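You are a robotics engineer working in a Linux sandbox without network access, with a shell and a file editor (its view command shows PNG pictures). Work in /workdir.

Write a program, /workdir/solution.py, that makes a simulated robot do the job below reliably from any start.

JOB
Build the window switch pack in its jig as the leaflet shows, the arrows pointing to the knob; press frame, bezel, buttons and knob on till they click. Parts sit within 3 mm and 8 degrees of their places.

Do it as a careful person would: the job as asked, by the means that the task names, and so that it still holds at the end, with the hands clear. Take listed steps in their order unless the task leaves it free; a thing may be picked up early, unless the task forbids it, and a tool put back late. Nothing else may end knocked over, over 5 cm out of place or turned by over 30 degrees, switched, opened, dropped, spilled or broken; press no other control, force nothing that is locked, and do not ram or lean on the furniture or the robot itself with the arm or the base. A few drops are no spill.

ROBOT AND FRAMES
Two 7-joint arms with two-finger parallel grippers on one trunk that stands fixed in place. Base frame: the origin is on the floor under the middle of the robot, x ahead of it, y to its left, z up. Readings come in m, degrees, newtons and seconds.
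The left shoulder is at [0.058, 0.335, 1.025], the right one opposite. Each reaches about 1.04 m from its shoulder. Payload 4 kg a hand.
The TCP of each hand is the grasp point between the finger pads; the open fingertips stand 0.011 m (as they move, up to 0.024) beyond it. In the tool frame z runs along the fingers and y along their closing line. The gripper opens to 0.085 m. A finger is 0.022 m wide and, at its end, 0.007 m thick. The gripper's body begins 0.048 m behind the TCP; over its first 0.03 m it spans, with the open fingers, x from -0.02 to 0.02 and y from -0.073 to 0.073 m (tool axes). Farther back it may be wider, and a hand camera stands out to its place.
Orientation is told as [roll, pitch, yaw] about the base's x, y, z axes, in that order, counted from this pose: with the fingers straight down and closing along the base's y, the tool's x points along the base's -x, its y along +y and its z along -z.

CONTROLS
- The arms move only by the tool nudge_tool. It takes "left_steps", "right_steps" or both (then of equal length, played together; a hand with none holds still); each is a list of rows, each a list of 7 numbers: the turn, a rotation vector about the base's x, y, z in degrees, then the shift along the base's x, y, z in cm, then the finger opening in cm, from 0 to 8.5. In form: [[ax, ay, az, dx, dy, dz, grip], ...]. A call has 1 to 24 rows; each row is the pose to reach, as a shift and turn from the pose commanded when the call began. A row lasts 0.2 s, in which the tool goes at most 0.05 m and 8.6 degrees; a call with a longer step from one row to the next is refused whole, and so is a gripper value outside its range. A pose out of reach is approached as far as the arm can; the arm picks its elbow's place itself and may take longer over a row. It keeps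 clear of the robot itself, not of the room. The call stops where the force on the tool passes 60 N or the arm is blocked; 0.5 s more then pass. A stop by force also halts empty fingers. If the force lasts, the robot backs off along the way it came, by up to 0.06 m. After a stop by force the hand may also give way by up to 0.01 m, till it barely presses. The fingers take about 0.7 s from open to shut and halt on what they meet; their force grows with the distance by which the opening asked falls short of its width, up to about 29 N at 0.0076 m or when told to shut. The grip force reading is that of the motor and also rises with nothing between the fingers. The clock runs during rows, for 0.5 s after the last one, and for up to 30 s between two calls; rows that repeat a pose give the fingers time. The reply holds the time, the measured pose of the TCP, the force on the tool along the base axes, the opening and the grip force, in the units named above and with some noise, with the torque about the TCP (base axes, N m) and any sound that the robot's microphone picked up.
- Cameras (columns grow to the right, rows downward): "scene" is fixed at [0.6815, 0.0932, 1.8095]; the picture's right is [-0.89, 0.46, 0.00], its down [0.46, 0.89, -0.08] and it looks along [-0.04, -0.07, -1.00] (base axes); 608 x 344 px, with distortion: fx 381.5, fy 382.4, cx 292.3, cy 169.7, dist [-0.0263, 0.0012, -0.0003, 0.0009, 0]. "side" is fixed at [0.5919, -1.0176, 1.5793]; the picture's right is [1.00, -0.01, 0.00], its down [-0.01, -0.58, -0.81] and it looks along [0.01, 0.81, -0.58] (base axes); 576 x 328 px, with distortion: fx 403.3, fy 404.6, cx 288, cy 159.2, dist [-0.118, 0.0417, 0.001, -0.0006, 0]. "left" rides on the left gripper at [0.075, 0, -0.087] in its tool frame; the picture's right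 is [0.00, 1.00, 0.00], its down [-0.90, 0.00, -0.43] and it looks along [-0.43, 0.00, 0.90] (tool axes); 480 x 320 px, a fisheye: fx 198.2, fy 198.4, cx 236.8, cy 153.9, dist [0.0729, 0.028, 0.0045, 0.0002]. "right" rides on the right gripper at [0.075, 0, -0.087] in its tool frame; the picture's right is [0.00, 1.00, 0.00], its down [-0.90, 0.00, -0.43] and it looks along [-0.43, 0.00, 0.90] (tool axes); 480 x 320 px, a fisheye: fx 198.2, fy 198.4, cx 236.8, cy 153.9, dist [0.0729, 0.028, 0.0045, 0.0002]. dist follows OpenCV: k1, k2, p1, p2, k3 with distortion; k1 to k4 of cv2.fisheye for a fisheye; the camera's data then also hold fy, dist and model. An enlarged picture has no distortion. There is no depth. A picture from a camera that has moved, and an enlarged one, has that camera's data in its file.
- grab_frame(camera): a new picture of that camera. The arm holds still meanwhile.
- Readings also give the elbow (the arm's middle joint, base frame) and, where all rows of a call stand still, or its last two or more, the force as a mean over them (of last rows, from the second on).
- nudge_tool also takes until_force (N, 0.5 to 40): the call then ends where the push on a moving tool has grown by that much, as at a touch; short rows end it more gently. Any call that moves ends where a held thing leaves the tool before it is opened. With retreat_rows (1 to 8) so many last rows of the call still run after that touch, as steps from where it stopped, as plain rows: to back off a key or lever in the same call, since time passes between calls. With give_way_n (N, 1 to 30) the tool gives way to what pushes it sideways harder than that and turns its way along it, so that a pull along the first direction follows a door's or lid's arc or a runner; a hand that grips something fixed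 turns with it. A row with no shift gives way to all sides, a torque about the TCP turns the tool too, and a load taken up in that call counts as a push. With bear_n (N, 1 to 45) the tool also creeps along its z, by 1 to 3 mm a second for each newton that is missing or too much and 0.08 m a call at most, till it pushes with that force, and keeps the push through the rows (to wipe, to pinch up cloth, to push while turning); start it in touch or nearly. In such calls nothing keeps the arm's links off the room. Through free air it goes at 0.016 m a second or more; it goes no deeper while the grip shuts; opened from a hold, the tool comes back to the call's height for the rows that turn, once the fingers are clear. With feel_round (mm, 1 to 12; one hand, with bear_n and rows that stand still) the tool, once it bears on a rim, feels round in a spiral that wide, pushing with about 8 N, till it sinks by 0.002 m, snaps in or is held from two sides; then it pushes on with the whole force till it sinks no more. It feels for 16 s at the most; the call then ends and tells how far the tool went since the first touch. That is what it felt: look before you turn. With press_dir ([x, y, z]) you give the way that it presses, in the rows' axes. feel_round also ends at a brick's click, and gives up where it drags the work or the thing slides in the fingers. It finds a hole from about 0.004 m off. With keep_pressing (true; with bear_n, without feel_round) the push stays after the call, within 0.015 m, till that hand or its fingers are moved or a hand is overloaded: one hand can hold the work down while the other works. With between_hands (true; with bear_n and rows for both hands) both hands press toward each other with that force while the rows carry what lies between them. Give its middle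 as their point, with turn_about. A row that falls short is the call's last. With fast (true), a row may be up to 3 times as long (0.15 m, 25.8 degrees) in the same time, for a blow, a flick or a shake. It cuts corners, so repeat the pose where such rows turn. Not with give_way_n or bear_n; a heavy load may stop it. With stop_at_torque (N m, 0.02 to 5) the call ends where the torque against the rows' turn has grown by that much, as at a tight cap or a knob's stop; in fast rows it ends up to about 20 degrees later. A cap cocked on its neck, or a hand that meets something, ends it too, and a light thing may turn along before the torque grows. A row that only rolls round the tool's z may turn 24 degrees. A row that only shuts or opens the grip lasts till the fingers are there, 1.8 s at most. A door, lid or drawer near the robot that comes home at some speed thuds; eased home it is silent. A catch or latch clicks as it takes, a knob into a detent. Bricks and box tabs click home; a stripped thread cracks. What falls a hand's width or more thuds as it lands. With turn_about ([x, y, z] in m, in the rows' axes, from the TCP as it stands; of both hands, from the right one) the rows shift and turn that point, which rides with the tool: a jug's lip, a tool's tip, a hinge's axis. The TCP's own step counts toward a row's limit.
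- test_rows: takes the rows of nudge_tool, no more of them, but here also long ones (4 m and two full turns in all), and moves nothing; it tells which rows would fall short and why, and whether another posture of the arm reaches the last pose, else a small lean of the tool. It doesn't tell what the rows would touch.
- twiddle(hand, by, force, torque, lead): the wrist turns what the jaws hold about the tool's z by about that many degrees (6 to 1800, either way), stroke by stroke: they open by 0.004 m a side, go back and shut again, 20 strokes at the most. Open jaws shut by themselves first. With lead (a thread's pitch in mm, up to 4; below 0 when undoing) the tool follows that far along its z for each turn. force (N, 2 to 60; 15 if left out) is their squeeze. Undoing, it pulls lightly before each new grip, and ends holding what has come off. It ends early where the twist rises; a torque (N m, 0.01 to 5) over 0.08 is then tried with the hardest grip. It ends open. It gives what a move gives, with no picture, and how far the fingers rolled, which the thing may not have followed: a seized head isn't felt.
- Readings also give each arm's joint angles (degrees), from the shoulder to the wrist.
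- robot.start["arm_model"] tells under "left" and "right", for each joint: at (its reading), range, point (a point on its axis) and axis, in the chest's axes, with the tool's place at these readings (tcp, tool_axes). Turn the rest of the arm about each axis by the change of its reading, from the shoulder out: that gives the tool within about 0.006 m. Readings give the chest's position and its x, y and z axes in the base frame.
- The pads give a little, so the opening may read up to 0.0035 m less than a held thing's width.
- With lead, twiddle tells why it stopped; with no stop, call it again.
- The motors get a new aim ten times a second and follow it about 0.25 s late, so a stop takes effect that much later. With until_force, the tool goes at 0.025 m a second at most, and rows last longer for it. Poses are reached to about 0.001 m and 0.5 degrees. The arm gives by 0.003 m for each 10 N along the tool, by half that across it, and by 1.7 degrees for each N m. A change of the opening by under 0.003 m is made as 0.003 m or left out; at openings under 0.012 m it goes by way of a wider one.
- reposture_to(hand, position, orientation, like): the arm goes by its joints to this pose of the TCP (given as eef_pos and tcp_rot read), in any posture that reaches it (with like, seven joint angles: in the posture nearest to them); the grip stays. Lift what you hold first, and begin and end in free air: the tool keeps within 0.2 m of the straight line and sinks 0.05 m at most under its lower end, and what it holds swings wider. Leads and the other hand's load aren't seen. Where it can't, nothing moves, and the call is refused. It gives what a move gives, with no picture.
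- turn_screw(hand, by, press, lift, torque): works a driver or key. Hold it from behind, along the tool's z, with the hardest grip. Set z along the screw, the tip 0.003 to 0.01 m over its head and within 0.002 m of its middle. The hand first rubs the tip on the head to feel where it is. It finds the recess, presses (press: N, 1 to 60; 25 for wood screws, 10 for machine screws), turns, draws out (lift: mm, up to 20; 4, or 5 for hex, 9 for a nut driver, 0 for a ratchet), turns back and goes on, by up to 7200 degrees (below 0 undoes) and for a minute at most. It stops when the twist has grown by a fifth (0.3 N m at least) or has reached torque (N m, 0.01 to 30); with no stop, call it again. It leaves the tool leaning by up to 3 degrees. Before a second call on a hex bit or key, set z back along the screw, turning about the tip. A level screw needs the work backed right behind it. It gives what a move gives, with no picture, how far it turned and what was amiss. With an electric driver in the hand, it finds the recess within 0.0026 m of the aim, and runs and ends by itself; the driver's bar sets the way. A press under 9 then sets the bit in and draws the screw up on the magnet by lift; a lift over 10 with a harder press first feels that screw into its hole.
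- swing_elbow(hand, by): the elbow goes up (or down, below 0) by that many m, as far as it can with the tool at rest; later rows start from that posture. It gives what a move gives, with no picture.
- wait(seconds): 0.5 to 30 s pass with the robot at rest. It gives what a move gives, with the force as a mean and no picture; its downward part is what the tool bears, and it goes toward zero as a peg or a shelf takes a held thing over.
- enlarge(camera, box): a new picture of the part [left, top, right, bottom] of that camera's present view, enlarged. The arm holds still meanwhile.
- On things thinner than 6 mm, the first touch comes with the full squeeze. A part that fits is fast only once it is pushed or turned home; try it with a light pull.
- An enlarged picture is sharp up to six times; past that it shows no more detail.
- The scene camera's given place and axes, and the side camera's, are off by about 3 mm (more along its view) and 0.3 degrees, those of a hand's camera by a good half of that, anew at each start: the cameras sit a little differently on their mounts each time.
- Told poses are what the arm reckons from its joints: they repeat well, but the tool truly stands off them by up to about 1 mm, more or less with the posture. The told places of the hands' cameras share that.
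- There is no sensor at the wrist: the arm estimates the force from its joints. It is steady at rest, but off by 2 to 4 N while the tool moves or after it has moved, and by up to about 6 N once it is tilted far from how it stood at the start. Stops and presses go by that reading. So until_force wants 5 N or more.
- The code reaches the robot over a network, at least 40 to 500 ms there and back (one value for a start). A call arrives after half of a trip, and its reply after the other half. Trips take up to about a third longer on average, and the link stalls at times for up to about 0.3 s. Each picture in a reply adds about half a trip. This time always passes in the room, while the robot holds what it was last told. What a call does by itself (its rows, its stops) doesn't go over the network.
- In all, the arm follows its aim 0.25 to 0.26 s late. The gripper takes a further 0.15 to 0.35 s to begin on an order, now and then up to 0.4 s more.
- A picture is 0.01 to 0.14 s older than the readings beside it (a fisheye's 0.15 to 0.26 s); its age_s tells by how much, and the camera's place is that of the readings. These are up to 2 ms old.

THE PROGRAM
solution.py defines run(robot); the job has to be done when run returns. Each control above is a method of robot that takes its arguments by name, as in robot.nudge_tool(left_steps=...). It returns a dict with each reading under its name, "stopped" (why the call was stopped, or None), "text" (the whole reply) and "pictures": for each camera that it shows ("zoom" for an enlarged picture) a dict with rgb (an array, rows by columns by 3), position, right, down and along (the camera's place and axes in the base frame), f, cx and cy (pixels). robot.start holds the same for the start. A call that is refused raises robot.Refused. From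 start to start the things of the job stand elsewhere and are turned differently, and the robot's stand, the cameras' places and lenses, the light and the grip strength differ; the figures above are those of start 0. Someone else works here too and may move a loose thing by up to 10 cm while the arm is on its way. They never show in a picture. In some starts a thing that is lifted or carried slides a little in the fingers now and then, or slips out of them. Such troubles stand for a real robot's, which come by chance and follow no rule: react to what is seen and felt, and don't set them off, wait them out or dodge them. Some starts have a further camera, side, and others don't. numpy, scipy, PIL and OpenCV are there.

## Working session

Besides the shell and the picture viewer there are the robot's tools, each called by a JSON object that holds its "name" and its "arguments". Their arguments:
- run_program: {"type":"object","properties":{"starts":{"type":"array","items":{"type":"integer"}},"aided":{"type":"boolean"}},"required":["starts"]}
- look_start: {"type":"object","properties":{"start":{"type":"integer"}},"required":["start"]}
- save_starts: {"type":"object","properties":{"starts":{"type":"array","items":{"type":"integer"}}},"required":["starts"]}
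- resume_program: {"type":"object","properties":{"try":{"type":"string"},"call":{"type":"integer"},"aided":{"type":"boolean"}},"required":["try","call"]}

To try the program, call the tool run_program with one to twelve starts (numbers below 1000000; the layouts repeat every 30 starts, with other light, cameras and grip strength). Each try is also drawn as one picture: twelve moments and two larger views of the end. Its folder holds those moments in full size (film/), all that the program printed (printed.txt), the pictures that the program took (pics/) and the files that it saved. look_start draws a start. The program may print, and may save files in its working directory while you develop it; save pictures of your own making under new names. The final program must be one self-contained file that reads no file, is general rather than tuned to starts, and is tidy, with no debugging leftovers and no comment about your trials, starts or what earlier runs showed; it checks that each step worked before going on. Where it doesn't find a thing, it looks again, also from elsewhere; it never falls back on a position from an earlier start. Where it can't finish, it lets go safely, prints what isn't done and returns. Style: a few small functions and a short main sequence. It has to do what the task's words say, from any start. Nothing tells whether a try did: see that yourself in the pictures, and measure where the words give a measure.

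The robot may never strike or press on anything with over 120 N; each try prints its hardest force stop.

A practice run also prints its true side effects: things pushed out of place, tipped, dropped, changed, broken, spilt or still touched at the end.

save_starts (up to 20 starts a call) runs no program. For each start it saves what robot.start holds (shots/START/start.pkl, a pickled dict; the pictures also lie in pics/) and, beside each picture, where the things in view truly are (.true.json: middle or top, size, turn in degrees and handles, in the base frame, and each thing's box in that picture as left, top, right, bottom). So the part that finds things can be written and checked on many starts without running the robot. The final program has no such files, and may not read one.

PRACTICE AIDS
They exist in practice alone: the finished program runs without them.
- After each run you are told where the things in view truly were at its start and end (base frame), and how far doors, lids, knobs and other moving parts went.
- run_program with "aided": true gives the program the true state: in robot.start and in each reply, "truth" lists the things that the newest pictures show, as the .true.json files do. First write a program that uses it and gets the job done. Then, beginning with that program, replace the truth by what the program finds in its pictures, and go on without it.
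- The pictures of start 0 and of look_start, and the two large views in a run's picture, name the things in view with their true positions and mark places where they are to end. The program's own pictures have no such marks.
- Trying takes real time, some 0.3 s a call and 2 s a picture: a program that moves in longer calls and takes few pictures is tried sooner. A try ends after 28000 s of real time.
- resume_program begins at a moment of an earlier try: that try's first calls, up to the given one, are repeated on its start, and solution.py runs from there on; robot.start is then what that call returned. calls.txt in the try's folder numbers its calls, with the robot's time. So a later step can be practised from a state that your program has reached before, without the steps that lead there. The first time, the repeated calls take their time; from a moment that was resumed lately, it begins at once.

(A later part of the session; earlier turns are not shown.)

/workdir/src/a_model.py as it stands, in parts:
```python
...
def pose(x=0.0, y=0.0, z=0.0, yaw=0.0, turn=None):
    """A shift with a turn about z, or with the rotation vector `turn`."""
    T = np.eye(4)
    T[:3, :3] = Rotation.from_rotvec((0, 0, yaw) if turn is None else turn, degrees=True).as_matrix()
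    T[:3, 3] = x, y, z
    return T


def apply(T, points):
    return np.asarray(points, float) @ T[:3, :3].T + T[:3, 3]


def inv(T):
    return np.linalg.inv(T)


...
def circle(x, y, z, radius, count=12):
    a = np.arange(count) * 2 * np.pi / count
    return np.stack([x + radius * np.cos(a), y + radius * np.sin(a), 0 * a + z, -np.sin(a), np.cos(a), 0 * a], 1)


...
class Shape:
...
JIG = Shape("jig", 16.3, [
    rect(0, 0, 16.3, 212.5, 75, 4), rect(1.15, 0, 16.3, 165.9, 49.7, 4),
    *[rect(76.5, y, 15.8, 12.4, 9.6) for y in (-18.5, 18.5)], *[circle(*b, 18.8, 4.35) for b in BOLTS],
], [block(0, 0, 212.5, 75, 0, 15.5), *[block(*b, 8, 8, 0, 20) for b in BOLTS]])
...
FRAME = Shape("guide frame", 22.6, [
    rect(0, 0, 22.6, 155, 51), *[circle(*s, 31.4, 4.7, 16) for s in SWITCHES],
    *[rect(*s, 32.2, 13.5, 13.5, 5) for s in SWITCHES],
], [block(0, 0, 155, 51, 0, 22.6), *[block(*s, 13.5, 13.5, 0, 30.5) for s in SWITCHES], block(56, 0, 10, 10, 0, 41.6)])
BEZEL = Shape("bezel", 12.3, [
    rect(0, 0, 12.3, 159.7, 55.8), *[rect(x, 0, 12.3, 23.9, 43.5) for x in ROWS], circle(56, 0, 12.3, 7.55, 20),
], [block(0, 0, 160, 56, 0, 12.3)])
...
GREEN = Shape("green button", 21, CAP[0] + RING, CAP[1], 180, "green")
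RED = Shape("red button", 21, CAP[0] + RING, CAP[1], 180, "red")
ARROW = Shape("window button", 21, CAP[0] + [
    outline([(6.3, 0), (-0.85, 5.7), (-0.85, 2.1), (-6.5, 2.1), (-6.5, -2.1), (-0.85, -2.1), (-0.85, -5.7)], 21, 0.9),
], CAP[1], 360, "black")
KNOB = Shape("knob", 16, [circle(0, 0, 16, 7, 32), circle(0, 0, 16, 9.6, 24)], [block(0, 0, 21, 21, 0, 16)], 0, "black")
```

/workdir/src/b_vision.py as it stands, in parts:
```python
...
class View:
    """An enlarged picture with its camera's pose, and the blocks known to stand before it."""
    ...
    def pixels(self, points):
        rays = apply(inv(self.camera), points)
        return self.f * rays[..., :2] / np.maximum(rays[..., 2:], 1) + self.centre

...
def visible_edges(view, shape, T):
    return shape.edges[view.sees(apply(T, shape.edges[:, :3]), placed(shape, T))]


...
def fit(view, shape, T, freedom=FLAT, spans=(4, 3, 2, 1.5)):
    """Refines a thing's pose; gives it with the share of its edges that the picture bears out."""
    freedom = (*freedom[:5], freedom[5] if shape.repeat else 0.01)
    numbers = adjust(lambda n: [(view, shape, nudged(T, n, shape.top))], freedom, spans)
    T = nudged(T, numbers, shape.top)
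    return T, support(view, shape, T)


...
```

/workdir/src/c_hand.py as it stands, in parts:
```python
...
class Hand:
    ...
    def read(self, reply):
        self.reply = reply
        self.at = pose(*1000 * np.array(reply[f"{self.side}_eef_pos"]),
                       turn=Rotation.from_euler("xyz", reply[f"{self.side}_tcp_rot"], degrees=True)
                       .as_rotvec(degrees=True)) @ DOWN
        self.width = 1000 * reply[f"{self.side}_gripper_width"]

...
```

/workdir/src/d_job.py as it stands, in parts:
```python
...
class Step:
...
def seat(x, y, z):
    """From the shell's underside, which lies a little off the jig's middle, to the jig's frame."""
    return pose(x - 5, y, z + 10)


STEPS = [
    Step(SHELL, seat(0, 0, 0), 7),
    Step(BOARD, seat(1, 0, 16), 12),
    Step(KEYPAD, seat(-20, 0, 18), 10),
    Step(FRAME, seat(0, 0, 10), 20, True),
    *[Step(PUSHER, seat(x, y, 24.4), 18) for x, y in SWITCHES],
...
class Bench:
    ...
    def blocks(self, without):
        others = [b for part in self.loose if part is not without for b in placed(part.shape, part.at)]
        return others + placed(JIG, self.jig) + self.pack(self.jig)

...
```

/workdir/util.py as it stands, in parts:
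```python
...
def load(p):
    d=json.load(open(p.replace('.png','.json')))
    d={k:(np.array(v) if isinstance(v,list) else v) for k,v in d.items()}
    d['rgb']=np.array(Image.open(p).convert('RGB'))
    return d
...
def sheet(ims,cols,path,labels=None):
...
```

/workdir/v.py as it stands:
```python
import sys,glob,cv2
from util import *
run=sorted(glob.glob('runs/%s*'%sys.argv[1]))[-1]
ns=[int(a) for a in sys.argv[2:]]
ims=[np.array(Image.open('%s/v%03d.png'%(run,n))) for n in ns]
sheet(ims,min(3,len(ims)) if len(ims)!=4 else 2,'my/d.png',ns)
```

```bash
cd /workdir && sed -n '/== 2 /,$p' runs/015_start0/log.txt | grep -v search | cut -c1-200 | sed 's/stopped in row \([0-9]*\).*changed/STOP\1/'
```

```text
#19 == 2 keypad 54.60
#20 sight jig [[<-0.6 0.5 0.9|-0.0 0.0 -0.1> 0.93]]
#21 found keypad left G0/40 [[<0.3 -0.1 0.0|-0.0 0.0 -0.1> 0.96]]
#21 down None [-0.68 -0.06 -0.50] 624.11 [-2.10 1.20 0.00]
#21 grip 32.40 2.90 [-2.00 1.30 1.30]
#22 in hand [[<0.4 -0.2 0.9|0.2 0.4 -0.2> 1.00]] 32.40 673.41
#22 put <0.7 0.3 4.4|0.2 0.0 0.1> [-3.90 0.80 0.80] STOP9  []
#23 rests [[<0.2 -0.4 0.1|-0.0 0.0 0.1> 0.98]]
#23 == 3 guide frame 54.60
#24 sight jig [[<0.4 -0.3 -0.8|-0.0 -0.0 0.2> 1.00]]
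#25 found guide frame right G180/51 [[<0.1 0.0 0.0|0.0 -0.0 0.1> 0.98]]
#25 down None [0.07 0.19 -0.64] 587.81 [-0.10 -1.50 2.50]
#25 grip 50.70 23.60 [0.00 -1.50 1.50]
#26 in hand [[<-0.2 -0.1 0.2|0.2 -0.2 -0.0> 0.96]] 50.70 701.81
#26 put <-0.3 0.7 2.3|0.1 -0.1 -0.2> [-0.50 -2.00 0.20] stopped in row 14 (right hand): the force on the tool change []
#26 press 8 <-0.3 0.7 2.1|0.2 -0.1 -0.2> [-3.40 -3.40 7.30] 239.80 []
#26 press 14 <-0.6 0.8 2.0|0.2 0.3 -0.1> [-5.60 -4.40 13.90] 241.50 []
#26 press 20 <-0.9 0.8 1.7|0.2 0.6 -0.1> [-9.00 -6.80 19.80] 243.30 []
#26 press 26 <-1.4 0.4 -3.6|0.0 0.9 0.1> [-11.60 -7.40 22.90] 245.10 [heard: snap]
#27 rests [[<-0.2 0.4 1.0|0.0 -0.0 -0.0> 0.88]]
#27 == 4 pusher 251.10
#28 sight guide frame [[<-1.1 0.8 2.3|-0.0 -0.0 -0.1> 0.98]]
#29 found pusher left G90/9 [[<-0.4 -0.0 0.0|-0.0 -0.0 -0.0> 1.00]]
#29 down None [0.29 -0.62 0.03] 385.86 [0.20 -0.70 2.20]
#29 grip 8.70 28.80 [2.10 0.20 2.40]
#30 in hand [[<-1.0 -0.3 0.0|-0.0 -0.0 -0.0> 0.94]] 8.70 588.56
#30 put <-0.4 0.3 14.2|-0.0 -0.1 -0.3> [0.50 0.00 1.10] STOP7  []
#31 rests [[<0.0 0.6 -2.0|0.0 0.0 0.0> 1.00]]
#31 == 5 pusher 257.60
#32 sight guide frame [[<-0.7 0.8 1.7|-0.0 -0.0 -0.2> 0.92]]
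#33 found pusher left G90/9 [[<-0.4 -0.2 0.0|-0.0 -0.0 -0.0> 0.96]]
#33 down None [-0.03 -0.07 -0.37] 383.09 [1.00 0.20 3.20]
#33 grip 8.70 28.70 [1.30 0.00 2.60]
#34 in hand [[<-0.1 -0.3 -0.0|-0.0 -0.0 0.0> 0.85]] 8.70 568.93
#34 put <-0.4 -0.1 0.4|0.0 0.0 -0.0> [-1.70 0.00 2.10] STOP16 []
#35 rests [[<0.3 -0.2 -2.1|0.0 0.0 0.0> 1.00]]
#35 == 6 pusher 257.60
#36 sight guide frame [[<-0.6 1.0 1.9|0.0 -0.0 -0.2> 0.94]]
#37 found pusher left G90/9 [[<-0.2 -0.4 0.0|-0.0 -0.0 -0.0> 0.96]]
#37 down None [-0.14 -0.18 -0.27] 382.56 [-0.50 -1.30 2.00]
#37 grip 8.70 29.00 [-0.20 -1.30 2.40]
#38 in hand [[<-0.3 -0.4 0.1|-0.0 0.0 -0.0> 0.89]] 8.70 604.29
#38 put <0.2 -0.1 0.3|0.1 0.0 -0.2> [0.30 0.20 1.40] STOP14 []
#39 rests [[<-0.3 0.3 -2.0|0.0 0.0 0.0> 1.00]]
#39 == 7 pusher 257.60
#40 sight guide frame [[<-0.5 1.0 1.7|-0.0 -0.0 -0.1> 0.88]]
#41 found pusher left G90/9 [[<-0.5 -0.6 0.0|-0.0 -0.0 -0.0> 0.96]]
#41 down None [0.40 -0.26 -0.47] 384.40 [-0.90 0.30 0.50]
#41 grip 8.70 28.90 [-0.70 0.40 0.50]
#42 in hand [[<-0.2 0.3 0.2|-0.0 -0.0 -0.0> 0.90]] 8.70 586.92
#42 put <-0.1 -0.0 1.0|-0.1 0.0 0.2> [0.70 -0.40 3.00] STOP15 []
#43 rests [[<0.3 0.5 -1.9|0.0 0.0 0.0> 1.00]]
#43 == 8 pusher 257.60
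#44 sight guide frame [[<-0.4 1.1 1.5|0.0 -0.0 -0.1> 0.88]]
#45 found pusher left G90/9 [[<-0.4 -0.0 0.0|-0.0 -0.0 -0.0> 0.96]]
#45 down None [0.31 -0.09 -0.87] 389.30 [0.30 0.60 1.20]
#45 grip 8.70 28.60 [-0.30 0.70 1.30]
#46 in hand [[<0.2 0.1 0.1|-0.0 0.0 -0.0> 1.00]] 8.70 622.78
#46 put <0.2 0.5 1.2|0.1 -0.1 -0.2> [-2.00 1.30 2.70] STOP15 []
#47 rests [[<0.4 0.6 -1.6|0.0 0.0 0.0> 1.00]]
#47 == 9 pusher 257.60
#48 sight guide frame [[<-0.2 0.9 1.7|0.0 -0.0 -0.1> 0.82]]
#49 found pusher left G90/9 [[<-0.6 0.1 0.0|-0.0 -0.0 -0.0> 1.00]]
#49 down None [0.20 0.05 0.03] 396.01 [0.90 -0.30 1.40]
#49 grip 9.30 28.80 [0.40 -0.40 0.30]
#50 in hand [[<-0.5 0.6 0.1|-0.0 -0.0 -0.0> 0.86]] 8.70 605.15
#50 put <0.0 0.1 0.6|-0.2 0.2 -0.3> [-0.70 1.30 2.40] STOP15 []
#51 rests [[<0.1 0.3 -1.9|0.0 0.0 0.0> 1.00]]
#51 == 10 bezel 257.60
#51 TROUBLE there is no way to get at the bezel
#52 == 10 bezel 257.60
#52 shift <791.5 -182.4 719.5|-0.0 0.0 -93.6> <710.0 -180.0 719.5|-0.0 -0.0 -90.1>
#53 found bezel right G90/14 [[<-0.1 -0.3 -0.0|0.0 -0.0 0.1> 0.80]]
#53 down None [-0.09 -0.25 -2.31] 618.78 [0.40 -1.10 1.80]
#53 grip 14.10 25.50 [0.50 -2.20 3.20]
#54 in hand [[<1.1 -0.1 -0.0|-0.3 0.9 0.1> 0.87]] 14.10 539.07
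#54 put <-0.1 0.5 0.3|0.2 0.4 -0.2> [0.80 -0.50 1.30] STOP5 []
#54 == 10 bezel 464.90
#55 sight guide frame [[<0.7 -0.1 0.1|0.0 -0.0 0.2> 0.72]]
#56 found bezel right G180/56 [[<0.2 0.4 -0.0|-0.0 -0.0 0.0> 0.87]]
#56 down None [0.25 0.03 0.51] 651.08 [-1.50 -2.40 0.80]
#56 grip 56.10 23.40 [-1.10 -1.90 1.40]
#57 in hand [[<-0.4 -0.2 -1.0|-0.7 0.6 -0.2> 0.81]] 56.10 704.91
#57 put <-0.8 -0.4 3.4|-0.1 0.5 -0.1> [-0.70 -1.40 1.30] stopped in row 17 (right hand): the force on the tool change []
#57 press 8 <-0.8 -0.0 3.3|-0.2 0.3 -0.2> [-2.20 -3.70 7.80] 495.60 []
#57 press 14 <-0.9 0.1 2.7|-0.3 0.3 -0.2> [-4.30 -5.00 14.10] 497.40 []
#57 press 20 <-0.9 0.2 2.4|-0.2 0.2 -0.2> [-7.20 -6.60 20.00] 499.20 []
#57 press 26 <-1.7 -0.0 -3.2|-0.0 0.4 -0.2> [-11.40 -7.90 25.10] 500.90 [heard: snap]
#58 rests [[<-0.3 -0.1 2.9|0.0 -0.0 0.3> 0.65]]
#58 == 11 green button 506.60
#59 sight bezel [[<1.2 0.3 2.4|-0.0 0.0 0.1> 0.66]]
#60 found green button right G90/21 [[<0.4 0.2 -0.0|-0.0 -0.0 -1.5> 0.97]]
#60 down None [-0.04 -0.18 -3.02] 370.63 [-0.20 -2.20 -0.30]
#60 grip 21.90 28.30 [-0.20 -2.30 -0.20]
#61 in hand [[<0.3 -0.3 -1.0|0.1 0.0 0.1> 0.97]] 21.90 695.63
#61 put <-0.4 -0.4 -4.0|-0.1 -0.2 0.1> [-0.70 -0.10 2.80] stopped in row 15 (right hand): the force on the tool change []
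#61 press 8 <-0.7 -0.3 -4.4|0.1 0.1 0.1> [-2.60 -0.40 7.50] 538.20 []
#61 press 14 <-0.8 -0.4 -5.5|-0.0 -0.0 0.1> [-6.30 -3.90 14.20] 539.90 [heard: snap]
#62 rests [[<-0.4 -0.5 -4.9|0.0 -0.0 -0.0> 0.94]]
#62 == 12 red button 544.80
#63 sight bezel [[<1.4 -0.2 3.4|-0.0 0.0 0.1> 0.75]]
#64 found red button right G90/21 [[<0.3 -0.5 0.0|0.0 -0.0 -1.4> 0.95]]
#64 down None [0.45 -0.24 -2.42] 395.30 [0.00 -1.70 1.30]
#64 grip 21.90 26.30 [-1.30 -0.80 1.20]
#65 in hand [[<0.8 0.4 -0.1|0.1 0.0 -1.3> 0.99]] 21.90 675.95
#65 put <-0.6 0.4 -4.3|-0.0 -0.1 0.1> [-1.30 -3.40 0.90] stopped in row 16 (right hand): the force on the tool change []
#65 press 8 <-0.8 0.7 -4.6|0.3 -0.0 0.1> [-2.80 -4.30 7.40] 573.60 []
#65 press 14 <-1.0 0.6 -5.6|0.5 0.1 -0.0> [-5.90 -6.10 13.80] 575.40 []
#65 press 20 <-1.1 0.7 -5.9|0.6 0.1 -0.1> [-8.80 -8.10 20.00] 577.10 []
#65 press 26 <-1.2 0.7 -6.1|0.7 -0.0 -0.1> [-11.50 -9.90 25.70] 578.90 []
#65 press 32 <-1.1 1.0 -6.1|0.8 -0.0 -0.1> [-15.00 -12.00 32.80] 580.60 [heard: snap]
#66 rests [[<-0.7 0.9 -0.7|-0.0 -0.0 0.1> 0.81]]
#66 == 13 window button 586.10
#67 sight bezel [[<1.2 0.7 5.1|-0.0 0.0 0.3> 0.85]]
#68 found window button right G90/21 [[<0.4 -0.0 0.0|-0.0 -0.0 -0.2> 1.00]]
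#68 down None [0.19 -0.12 -6.32] 449.13 [-2.00 -2.30 0.90]
#68 grip 21.90 28.50 [-2.10 -2.30 0.90]
#69 in hand [[<0.3 0.1 -0.2|0.0 -0.0 -0.7> 0.96]] 21.90 671.55
#69 put <0.0 -0.6 -3.8|0.0 -0.0 -0.2> [-0.60 -2.10 1.00] stopped in row 15 (right hand): the force on the tool change []
#69 press 8 <-0.0 -0.3 -4.0|0.2 -0.0 -0.3> [-4.20 -4.20 8.40] 610.50 []
#69 press 14 <-0.0 -0.2 -3.9|0.3 -0.0 -0.3> [-6.90 -5.70 14.20] 612.30 []
#69 press 20 <-0.3 0.3 -3.7|0.0 -0.1 -0.1> [-10.10 -8.20 19.80] 614.00 []
#69 press 26 <-0.4 0.3 -3.8|0.0 -0.1 -0.1> [-13.50 -10.40 26.60] 615.90 []
#69 press 32 <-0.5 0.3 -3.8|0.2 -0.1 -0.1> [-15.40 -11.10 32.00] 617.70 []
#70 rests [[<-1.0 -0.8 -7.2|0.0 0.0 -0.9> 1.00]]
#70 == 14 window button 623.00
#71 sight bezel [[<0.1 -0.1 3.1|-0.0 -0.0 0.2> 0.73]]
#72 found window button right G90/21 [[<0.5 0.4 0.0|-0.0 -0.0 1.8> 0.97]]
#72 down None [0.47 -0.55 -6.52] 551.29 [-0.70 -2.00 0.20]
#72 grip 21.90 25.70 [-0.70 -2.00 0.20]
#73 in hand [[<0.6 -0.0 -0.1|0.0 -0.0 -0.0> 0.93]] 21.90 652.00
#73 put <-0.2 0.3 -0.3|0.3 0.2 0.1> [-1.30 -2.80 2.10] stopped in row 14 (right hand): the force on the tool change [heard: snap]
#73 press 8 <-0.2 0.4 -0.3|0.1 0.0 0.0> [-3.10 -4.70 7.70] 646.20 []
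#73 press 14 <-0.3 0.8 -0.6|0.5 0.2 0.0> [-5.00 -5.50 13.40] 648.00 []
#73 press 20 <-0.4 0.8 -1.4|0.5 0.1 -0.1> [-8.30 -7.20 19.50] 649.70 []
#73 press 26 <-0.4 0.9 -1.5|0.6 0.1 -0.1> [-11.30 -9.00 25.90] 651.50 []
#73 press 32 <-0.4 0.9 -1.5|0.6 0.1 -0.1> [-14.00 -10.90 31.90] 653.20 []
#74 rests [[<0.1 0.2 -5.0|-0.0 -0.0 -0.8> 0.96]]
#74 == 15 window button 658.40
#75 sight bezel [[<-0.8 0.7 3.6|0.0 0.0 -0.1> 0.83]]
#76 found window button left G90/21 [[<-0.3 0.3 0.0|0.0 -0.0 0.3> 0.95]]
#76 down None [-0.33 0.25 -0.62] 528.56 [2.00 -0.90 2.20]
#76 grip 21.90 28.40 [1.90 -1.20 2.50]
#77 in hand [[<-0.8 0.4 0.6|-0.1 -0.0 -0.1> 1.00]] 21.90 620.86
#77 put <0.1 0.7 -4.5|-0.1 -0.0 -0.1> [0.40 -0.10 2.50] STOP17 []
#77 press 8 <0.2 0.8 -4.8|0.2 -0.1 -0.1> [-0.40 0.40 7.60] 693.20 []
#77 press 14 <-0.1 0.8 -6.0|0.2 -0.0 0.0> [-4.10 0.90 14.30] 694.90 [heard: snap]
#78 rests [[<-0.3 0.5 -4.7|0.0 -0.0 -0.0> 1.00]]
#78 == 16 window button 664.60
#79 sight bezel [[<-0.8 2.1 3.4|-0.0 0.0 -0.2> 0.72]]
#80 found window button left G90/21 [[<-0.3 0.9 0.0|-0.0 -0.0 -0.5> 0.99]]
#80 down None [-0.36 -0.16 -2.65] 586.81 [1.90 -0.30 2.60]
#80 grip 21.90 28.60 [1.50 -0.50 2.40]
#81 in hand [[<-0.2 0.6 0.3|-0.0 0.0 0.1> 0.89]] 21.90 536.32
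#81 put <-0.0 -0.4 -4.5|-0.0 0.2 0.1> [-0.50 -1.80 2.70] STOP15 []
#81 press 8 <0.0 -0.1 -4.6|0.1 0.1 0.1> [-2.30 -0.60 8.20] 723.40 []
#81 press 14 <0.1 -0.1 -4.6|0.3 0.1 0.2> [-4.60 0.60 13.70] 725.20 []
#81 press 20 <0.2 0.0 -4.6|0.5 0.0 0.1> [-7.80 1.80 20.50] 726.90 []
#81 press 26 <0.1 -0.1 -4.7|0.4 -0.1 0.2> [-9.10 3.20 26.50] 728.70 []
#81 press 32 <0.2 -0.1 -4.7|0.5 -0.1 0.2> [-11.50 4.00 32.00] 730.50 []
#82 rests [[<0.1 -0.6 -4.6|0.0 0.0 -0.0> 0.88]]
#82 == 17 knob 664.60
#83 sight bezel [[<0.2 -0.5 3.0|-0.0 0.0 0.4> 0.81]]
#84 found knob right G90/21.5 [[<0.1 0.1 0.0|-0.0 -0.0 -0.0> 1.00]]
#84 down None [0.22 0.10 -1.42] 360.72 [-0.80 -2.90 -0.50]
#84 grip 21.60 23.50 [-0.70 -2.80 -0.50]
#85 in hand [[<-0.1 0.4 0.6|-0.1 0.0 -0.0> 0.95]] 21.60 618.83
#85 put <-0.3 0.7 1.0|-0.0 -0.0 0.2> [-2.40 -1.90 0.50] stopped in row 11 (right hand): the force on the tool change []
#85 press 8 <-0.4 0.9 0.8|0.1 -0.0 0.2> [-5.80 -3.50 7.80] 770.90 []
#85 press 14 <-0.4 1.0 0.6|0.4 -0.0 0.1> [-8.00 -5.40 13.80] 772.60 []
#85 press 20 <-0.5 1.5 -1.6|0.7 0.2 0.1> [-9.10 -5.90 18.10] 774.40 [heard: snap]
#86 rests [[<-0.2 0.2 0.1|-0.0 -0.0 -0.0> 0.96]]
```

```bash
cd /workdir && sed -n '/#26 put/,/#28 sight/p;/#65 put/,/#68 down/p' runs/015_start0/log2.txt | cut -c1-150; python3 v.py 015 30 48 57 59 69 73 77 81 86
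```

```text
#26 put <-0.3 0.7 2.3|0.1 -0.1 -0.2> [-0.50 -2.00 0.20] stopped in row 14 (right hand): the force on the tool change []
#26 press 8 <-0.3 0.7 2.1|0.2 -0.1 -0.2> [-3.40 -3.40 7.30] 239.80 []
#26 press 14 <-0.6 0.8 2.0|0.2 0.3 -0.1> [-5.60 -4.40 13.90] 241.50 []
#26 press 20 <-0.9 0.8 1.7|0.2 0.6 -0.1> [-9.00 -6.80 19.80] 243.30 []
#26 press 26 <-1.4 0.4 -3.6|0.0 0.9 0.1> [-11.60 -7.40 22.90] 245.10 [heard: snap]
#26    move right [715.20 42.40 838.60] [-0.20 -1.10 -20.00] {} None
#27 rests [[<-0.2 0.4 1.0|0.0 -0.0 -0.0> 0.88]]
#27 == 4 pusher 251.10
#27    move right [715.15 42.12 845.00] [-0.55 -1.32 -15.20] {} None
#27    move right [450.00 -450.00 980.00] [-0.50 -0.50 -10.60] {} None
#27    move right [450.00 -450.00 980.00] [-0.40 -0.60 -8.80] {} None
#27    move left [722.39 102.63 868.05] [-0.29 0.17 -0.25] {} None
#27    move left [722.39 102.63 868.05] [-0.29 0.17 -0.35] {} None
#28 sight guide frame [[<-1.1 0.8 2.3|-0.0 -0.0 -0.1> 0.98]]
#65 put <-0.6 0.4 -4.3|-0.0 -0.1 0.1> [-1.30 -3.40 0.90] stopped in row 16 (right hand): the force on the tool change []
#65 press 8 <-0.8 0.7 -4.6|0.3 -0.0 0.1> [-2.80 -4.30 7.40] 573.60 []
#65 press 14 <-1.0 0.6 -5.6|0.5 0.1 -0.0> [-5.90 -6.10 13.80] 575.40 []
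#65 press 20 <-1.1 0.7 -5.9|0.6 0.1 -0.1> [-8.80 -8.10 20.00] 577.10 []
#65 press 26 <-1.2 0.7 -6.1|0.7 -0.0 -0.1> [-11.50 -9.90 25.70] 578.90 []
#65 press 32 <-1.1 1.0 -6.1|0.8 -0.0 -0.1> [-15.00 -12.00 32.80] 580.60 [heard: snap]
#65    move right [699.40 102.50 837.90] [-0.30 -1.10 -27.50] {} None
#66 rests [[<-0.7 0.9 -0.7|-0.0 -0.0 0.1> 0.81]]
#66 == 13 window button 586.10
#66    move right [722.33 64.63 873.11] [-0.23 -0.83 -20.41] {} None
#67 sight bezel [[<1.2 0.7 5.1|-0.0 0.0 0.3> 0.85]]
#67    move right [578.88 -93.52 845.00] [-0.68 -0.08 -14.60] {} None
#67    move right [578.88 -93.52 797.12] [0.02 -0.28 -12.12] {} None
#68 found window button right G90/21 [[<0.4 -0.0 0.0|-0.0 -0.0 -0.2> 1.00]]
#68    move right [578.91 -93.88 773.12] [-0.01 -0.42 -8.52] {} None
#68    move right [578.91 -93.88 757.12] [0.19 -0.12 -6.32] {'until_force': 8} None
#68 down None [0.19 -0.12 -6.32] 449.13 [-2.00 -2.30 0.90]
```

View /workdir/my/d.png

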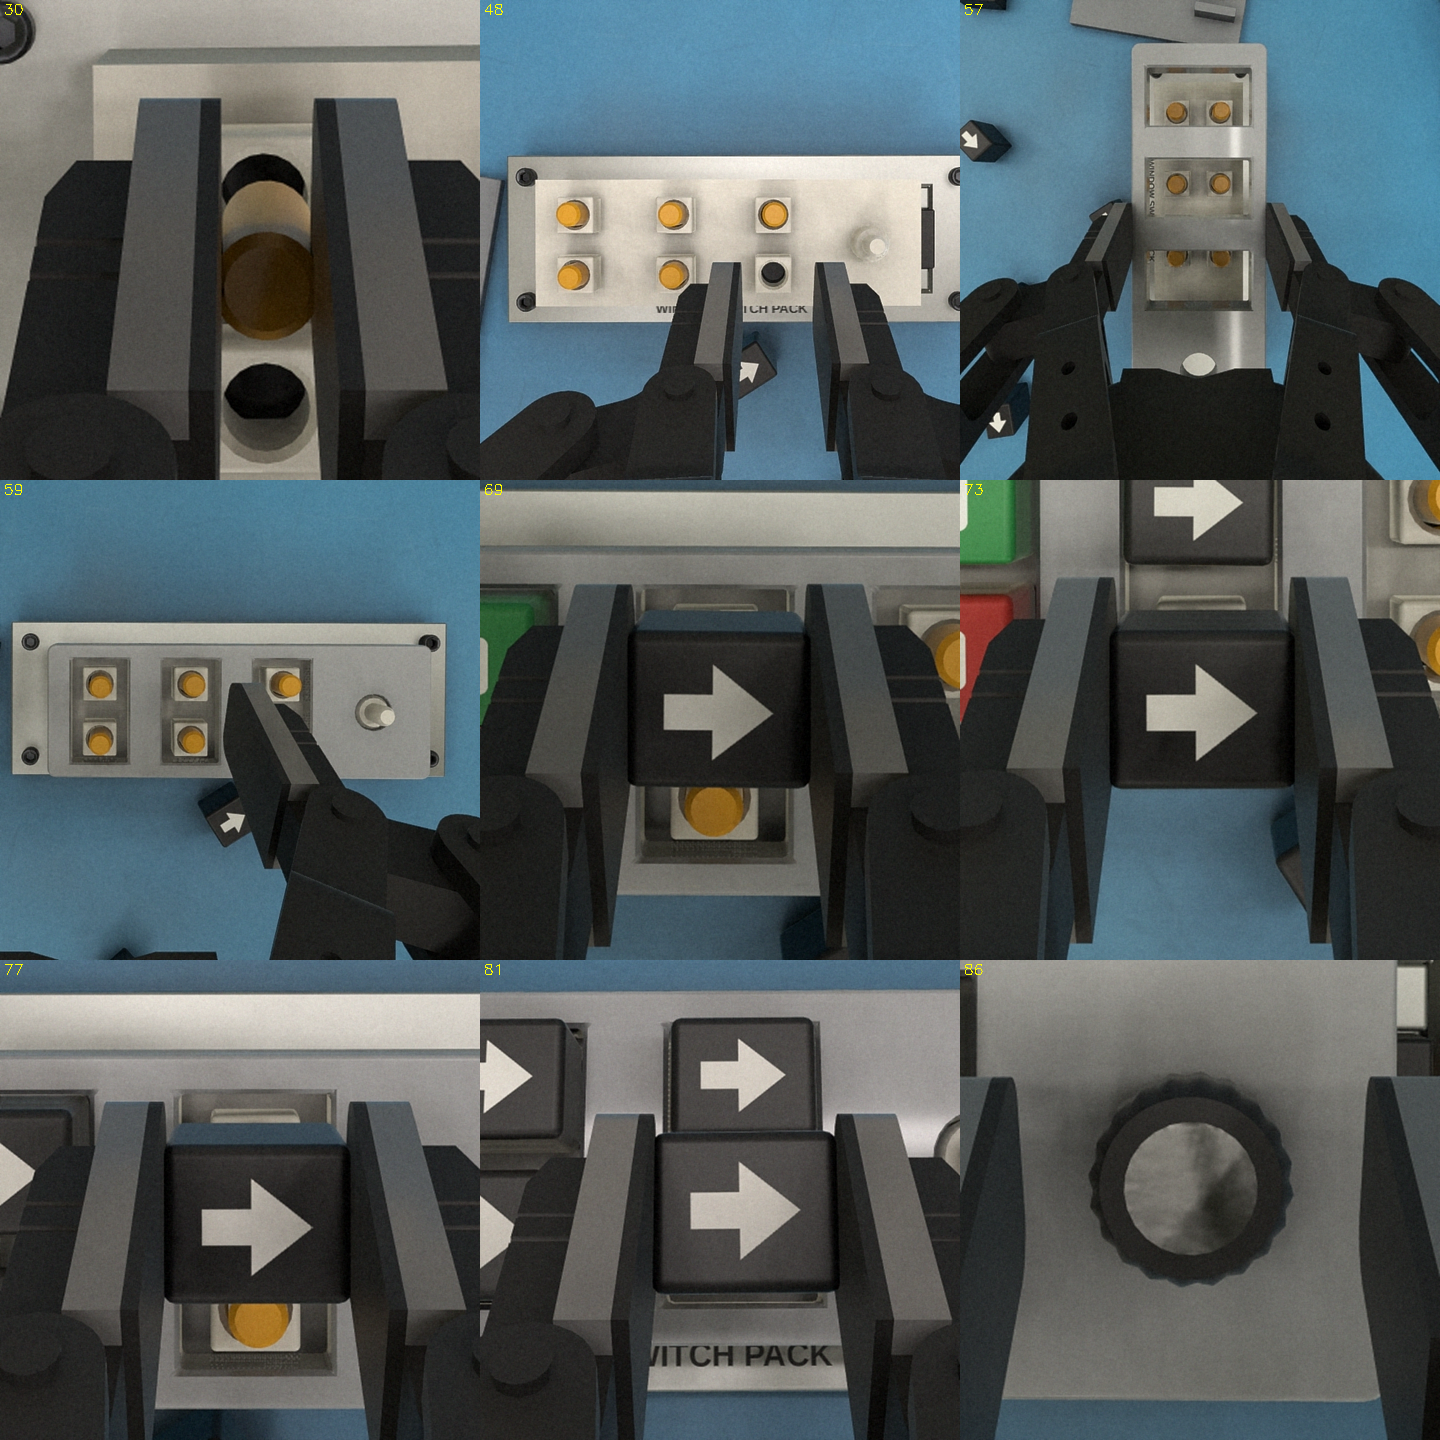

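```bash
cd /workdir
cat > off.py <<'E'
import pickle,glob,sys,os
os.chdir('/tmp')
src=''.join(open('/workdir/src/%s.py'%n).read() for n in ('a_model','b_vision','c_hand','d_job','dev'))
exec(src)
os.chdir('/workdir')
from util import sheet
def getview(run,n):
    d=sorted(glob.glob('/workdir/runs/%s*'%run))[-1]
    v=View.__new__(View); v.__dict__.update(pickle.load(open('%s/v%03d.pkl'%(d,n),'rb')))
    v.rgb=np.ascontiguousarray(cv2.imread('%s/v%03d.png'%(d,n))[...,::-1]); v.tone=cv2.GaussianBlur(np.sqrt(255*v.rgb.astype(np.float32)),(0,0),0.7)
    return v
def draw(v,items,k=2):
    im=cv2.resize(v.rgb,None,fx=k,fy=k,interpolation=cv2.INTER_CUBIC)
    for s,T in items:
        for p in v.pixels(apply(T,visible_edges(v,s,T)[:,:3])):
            cv2.circle(im,tuple(int(round(c*16)) for c in ((p+.5)*k-.5)),16,(255,0,255),-1,cv2.LINE_AA,4)
    return im
P=lambda *a: print(*map(_fmt,a))
E
cat > t1.py <<'E'
exec(open('/workdir/off.py').read())
jig=pose(714.75,39.6,719.6,-90)
Z={FRAME:10.5,BEZEL:29.5,GREEN:34,RED:34,ARROW:34,KNOB:42}
for s in STEPS:
    if s.shape in Z: s.seat[2,3]=Z[s.shape]+10
def compose(steps):
    return Shape('pack',42,[np.hstack([apply(s.seat,s.shape.edges[:,:3]),s.shape.edges[:,3:]]) for s in steps],[b+s.seat[:3,3] for s in steps for b in s.shape.solids])
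ims=[]
for n,k in ((28,4),(40,7),(48,9),(55,10),(59,11),(63,12),(67,13),(71,14),(75,15),(79,16),(83,17)):
    v=getview('015',n); v.blocks=v.blocks[:7]
    done=STEPS[:k]
    A=compose(done); J=replace(JIG,solids=JIG.solids+A.solids); B=compose([Step(JIG,pose(),0)]+done)
    fr=(3,3,2,.05,.05,2)
    a=fit(v,A,jig,fr,(6,4,3,2,1.5)); j=fit(v,J,jig,fr,(6,4,3,2,1.5)); b=fit(v,B,jig,fr,(6,4,3,2,1.5))
    P(n,'pack',inv(jig)@a[0],a[1],'jig',inv(jig)@j[0],j[1],'both',inv(jig)@b[0],b[1])
    if n in(59,79): ims.append(draw(v,[(B,b[0])])[200:760])
sheet(ims,1,'my/d.png')
E
python3 t1.py
```

```text
28 pack <-1.1 1.0 1.7|-0.0 -0.0 -0.3> 0.98 jig <-0.9 0.6 1.3|-0.0 0.0 -0.3> 0.94 both <-1.1 0.9 1.5|-0.1 -0.0 -0.3> 0.95
40 pack <-0.6 1.3 1.1|-0.0 -0.0 -0.2> 0.82 jig <-0.7 0.7 0.7|-0.0 -0.0 -0.3> 0.92 both <-0.6 1.1 1.0|-0.1 -0.0 -0.2> 0.82
48 pack <-0.2 1.2 1.1|-0.0 -0.0 -0.3> 0.75 jig <-0.7 0.7 0.5|-0.0 -0.0 -0.2> 0.88 both <-0.2 0.9 1.1|-0.1 0.0 -0.3> 0.73
55 pack <0.7 0.4 -0.8|-0.0 -0.0 0.1> 0.75 jig <0.3 -0.1 -0.6|-0.0 0.0 0.1> 0.99 both <0.6 0.1 -0.3|-0.1 0.0 0.2> 0.76
59 pack <0.3 0.6 0.1|-0.0 0.0 0.1> 0.78 jig <0.6 -0.5 -1.1|-0.0 -0.0 -0.0> 0.98 both <0.6 -0.4 -1.1|-0.0 -0.0 -0.0> 0.76
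63 pack <0.6 0.1 0.1|-0.0 0.0 0.0> 0.79 jig <0.4 -0.4 -0.6|-0.0 0.0 -0.1> 0.96 both <0.6 -0.2 -0.4|-0.1 0.0 -0.0> 0.78
67 pack <0.5 0.0 -0.5|0.0 -0.0 -0.1> 0.00 jig <0.8 -0.2 -1.0|0.0 0.0 -0.0> 0.96 both <0.6 -0.1 -0.9|-0.0 -0.1 -0.0> 0.00
71 pack <0.1 0.1 -0.4|0.0 -0.0 0.1> 0.79 jig <0.5 -0.5 -1.0|-0.0 0.0 -0.0> 0.94 both <0.1 -0.1 -0.6|-0.1 -0.1 -0.0> 0.73
75 pack <-0.6 1.4 1.9|-0.0 0.0 -0.4> 0.70 jig <-0.5 0.9 0.7|0.0 -0.0 -0.3> 0.97 both <-0.8 1.1 0.4|-0.1 -0.0 -0.4> 0.79
79 pack <-0.7 1.1 1.1|-0.0 -0.0 -0.4> 0.75 jig <-0.5 0.7 0.6|0.0 -0.0 -0.3> 0.98 both <-0.7 1.0 0.9|-0.1 -0.0 -0.4> 0.75
83 pack <0.1 0.0 -0.5|-0.0 0.0 0.0> 0.76 jig <0.4 -0.6 -1.1|-0.0 -0.0 0.0> 0.00 both <0.1 -0.3 -0.5|-0.1 -0.0 -0.2> 0.74
```

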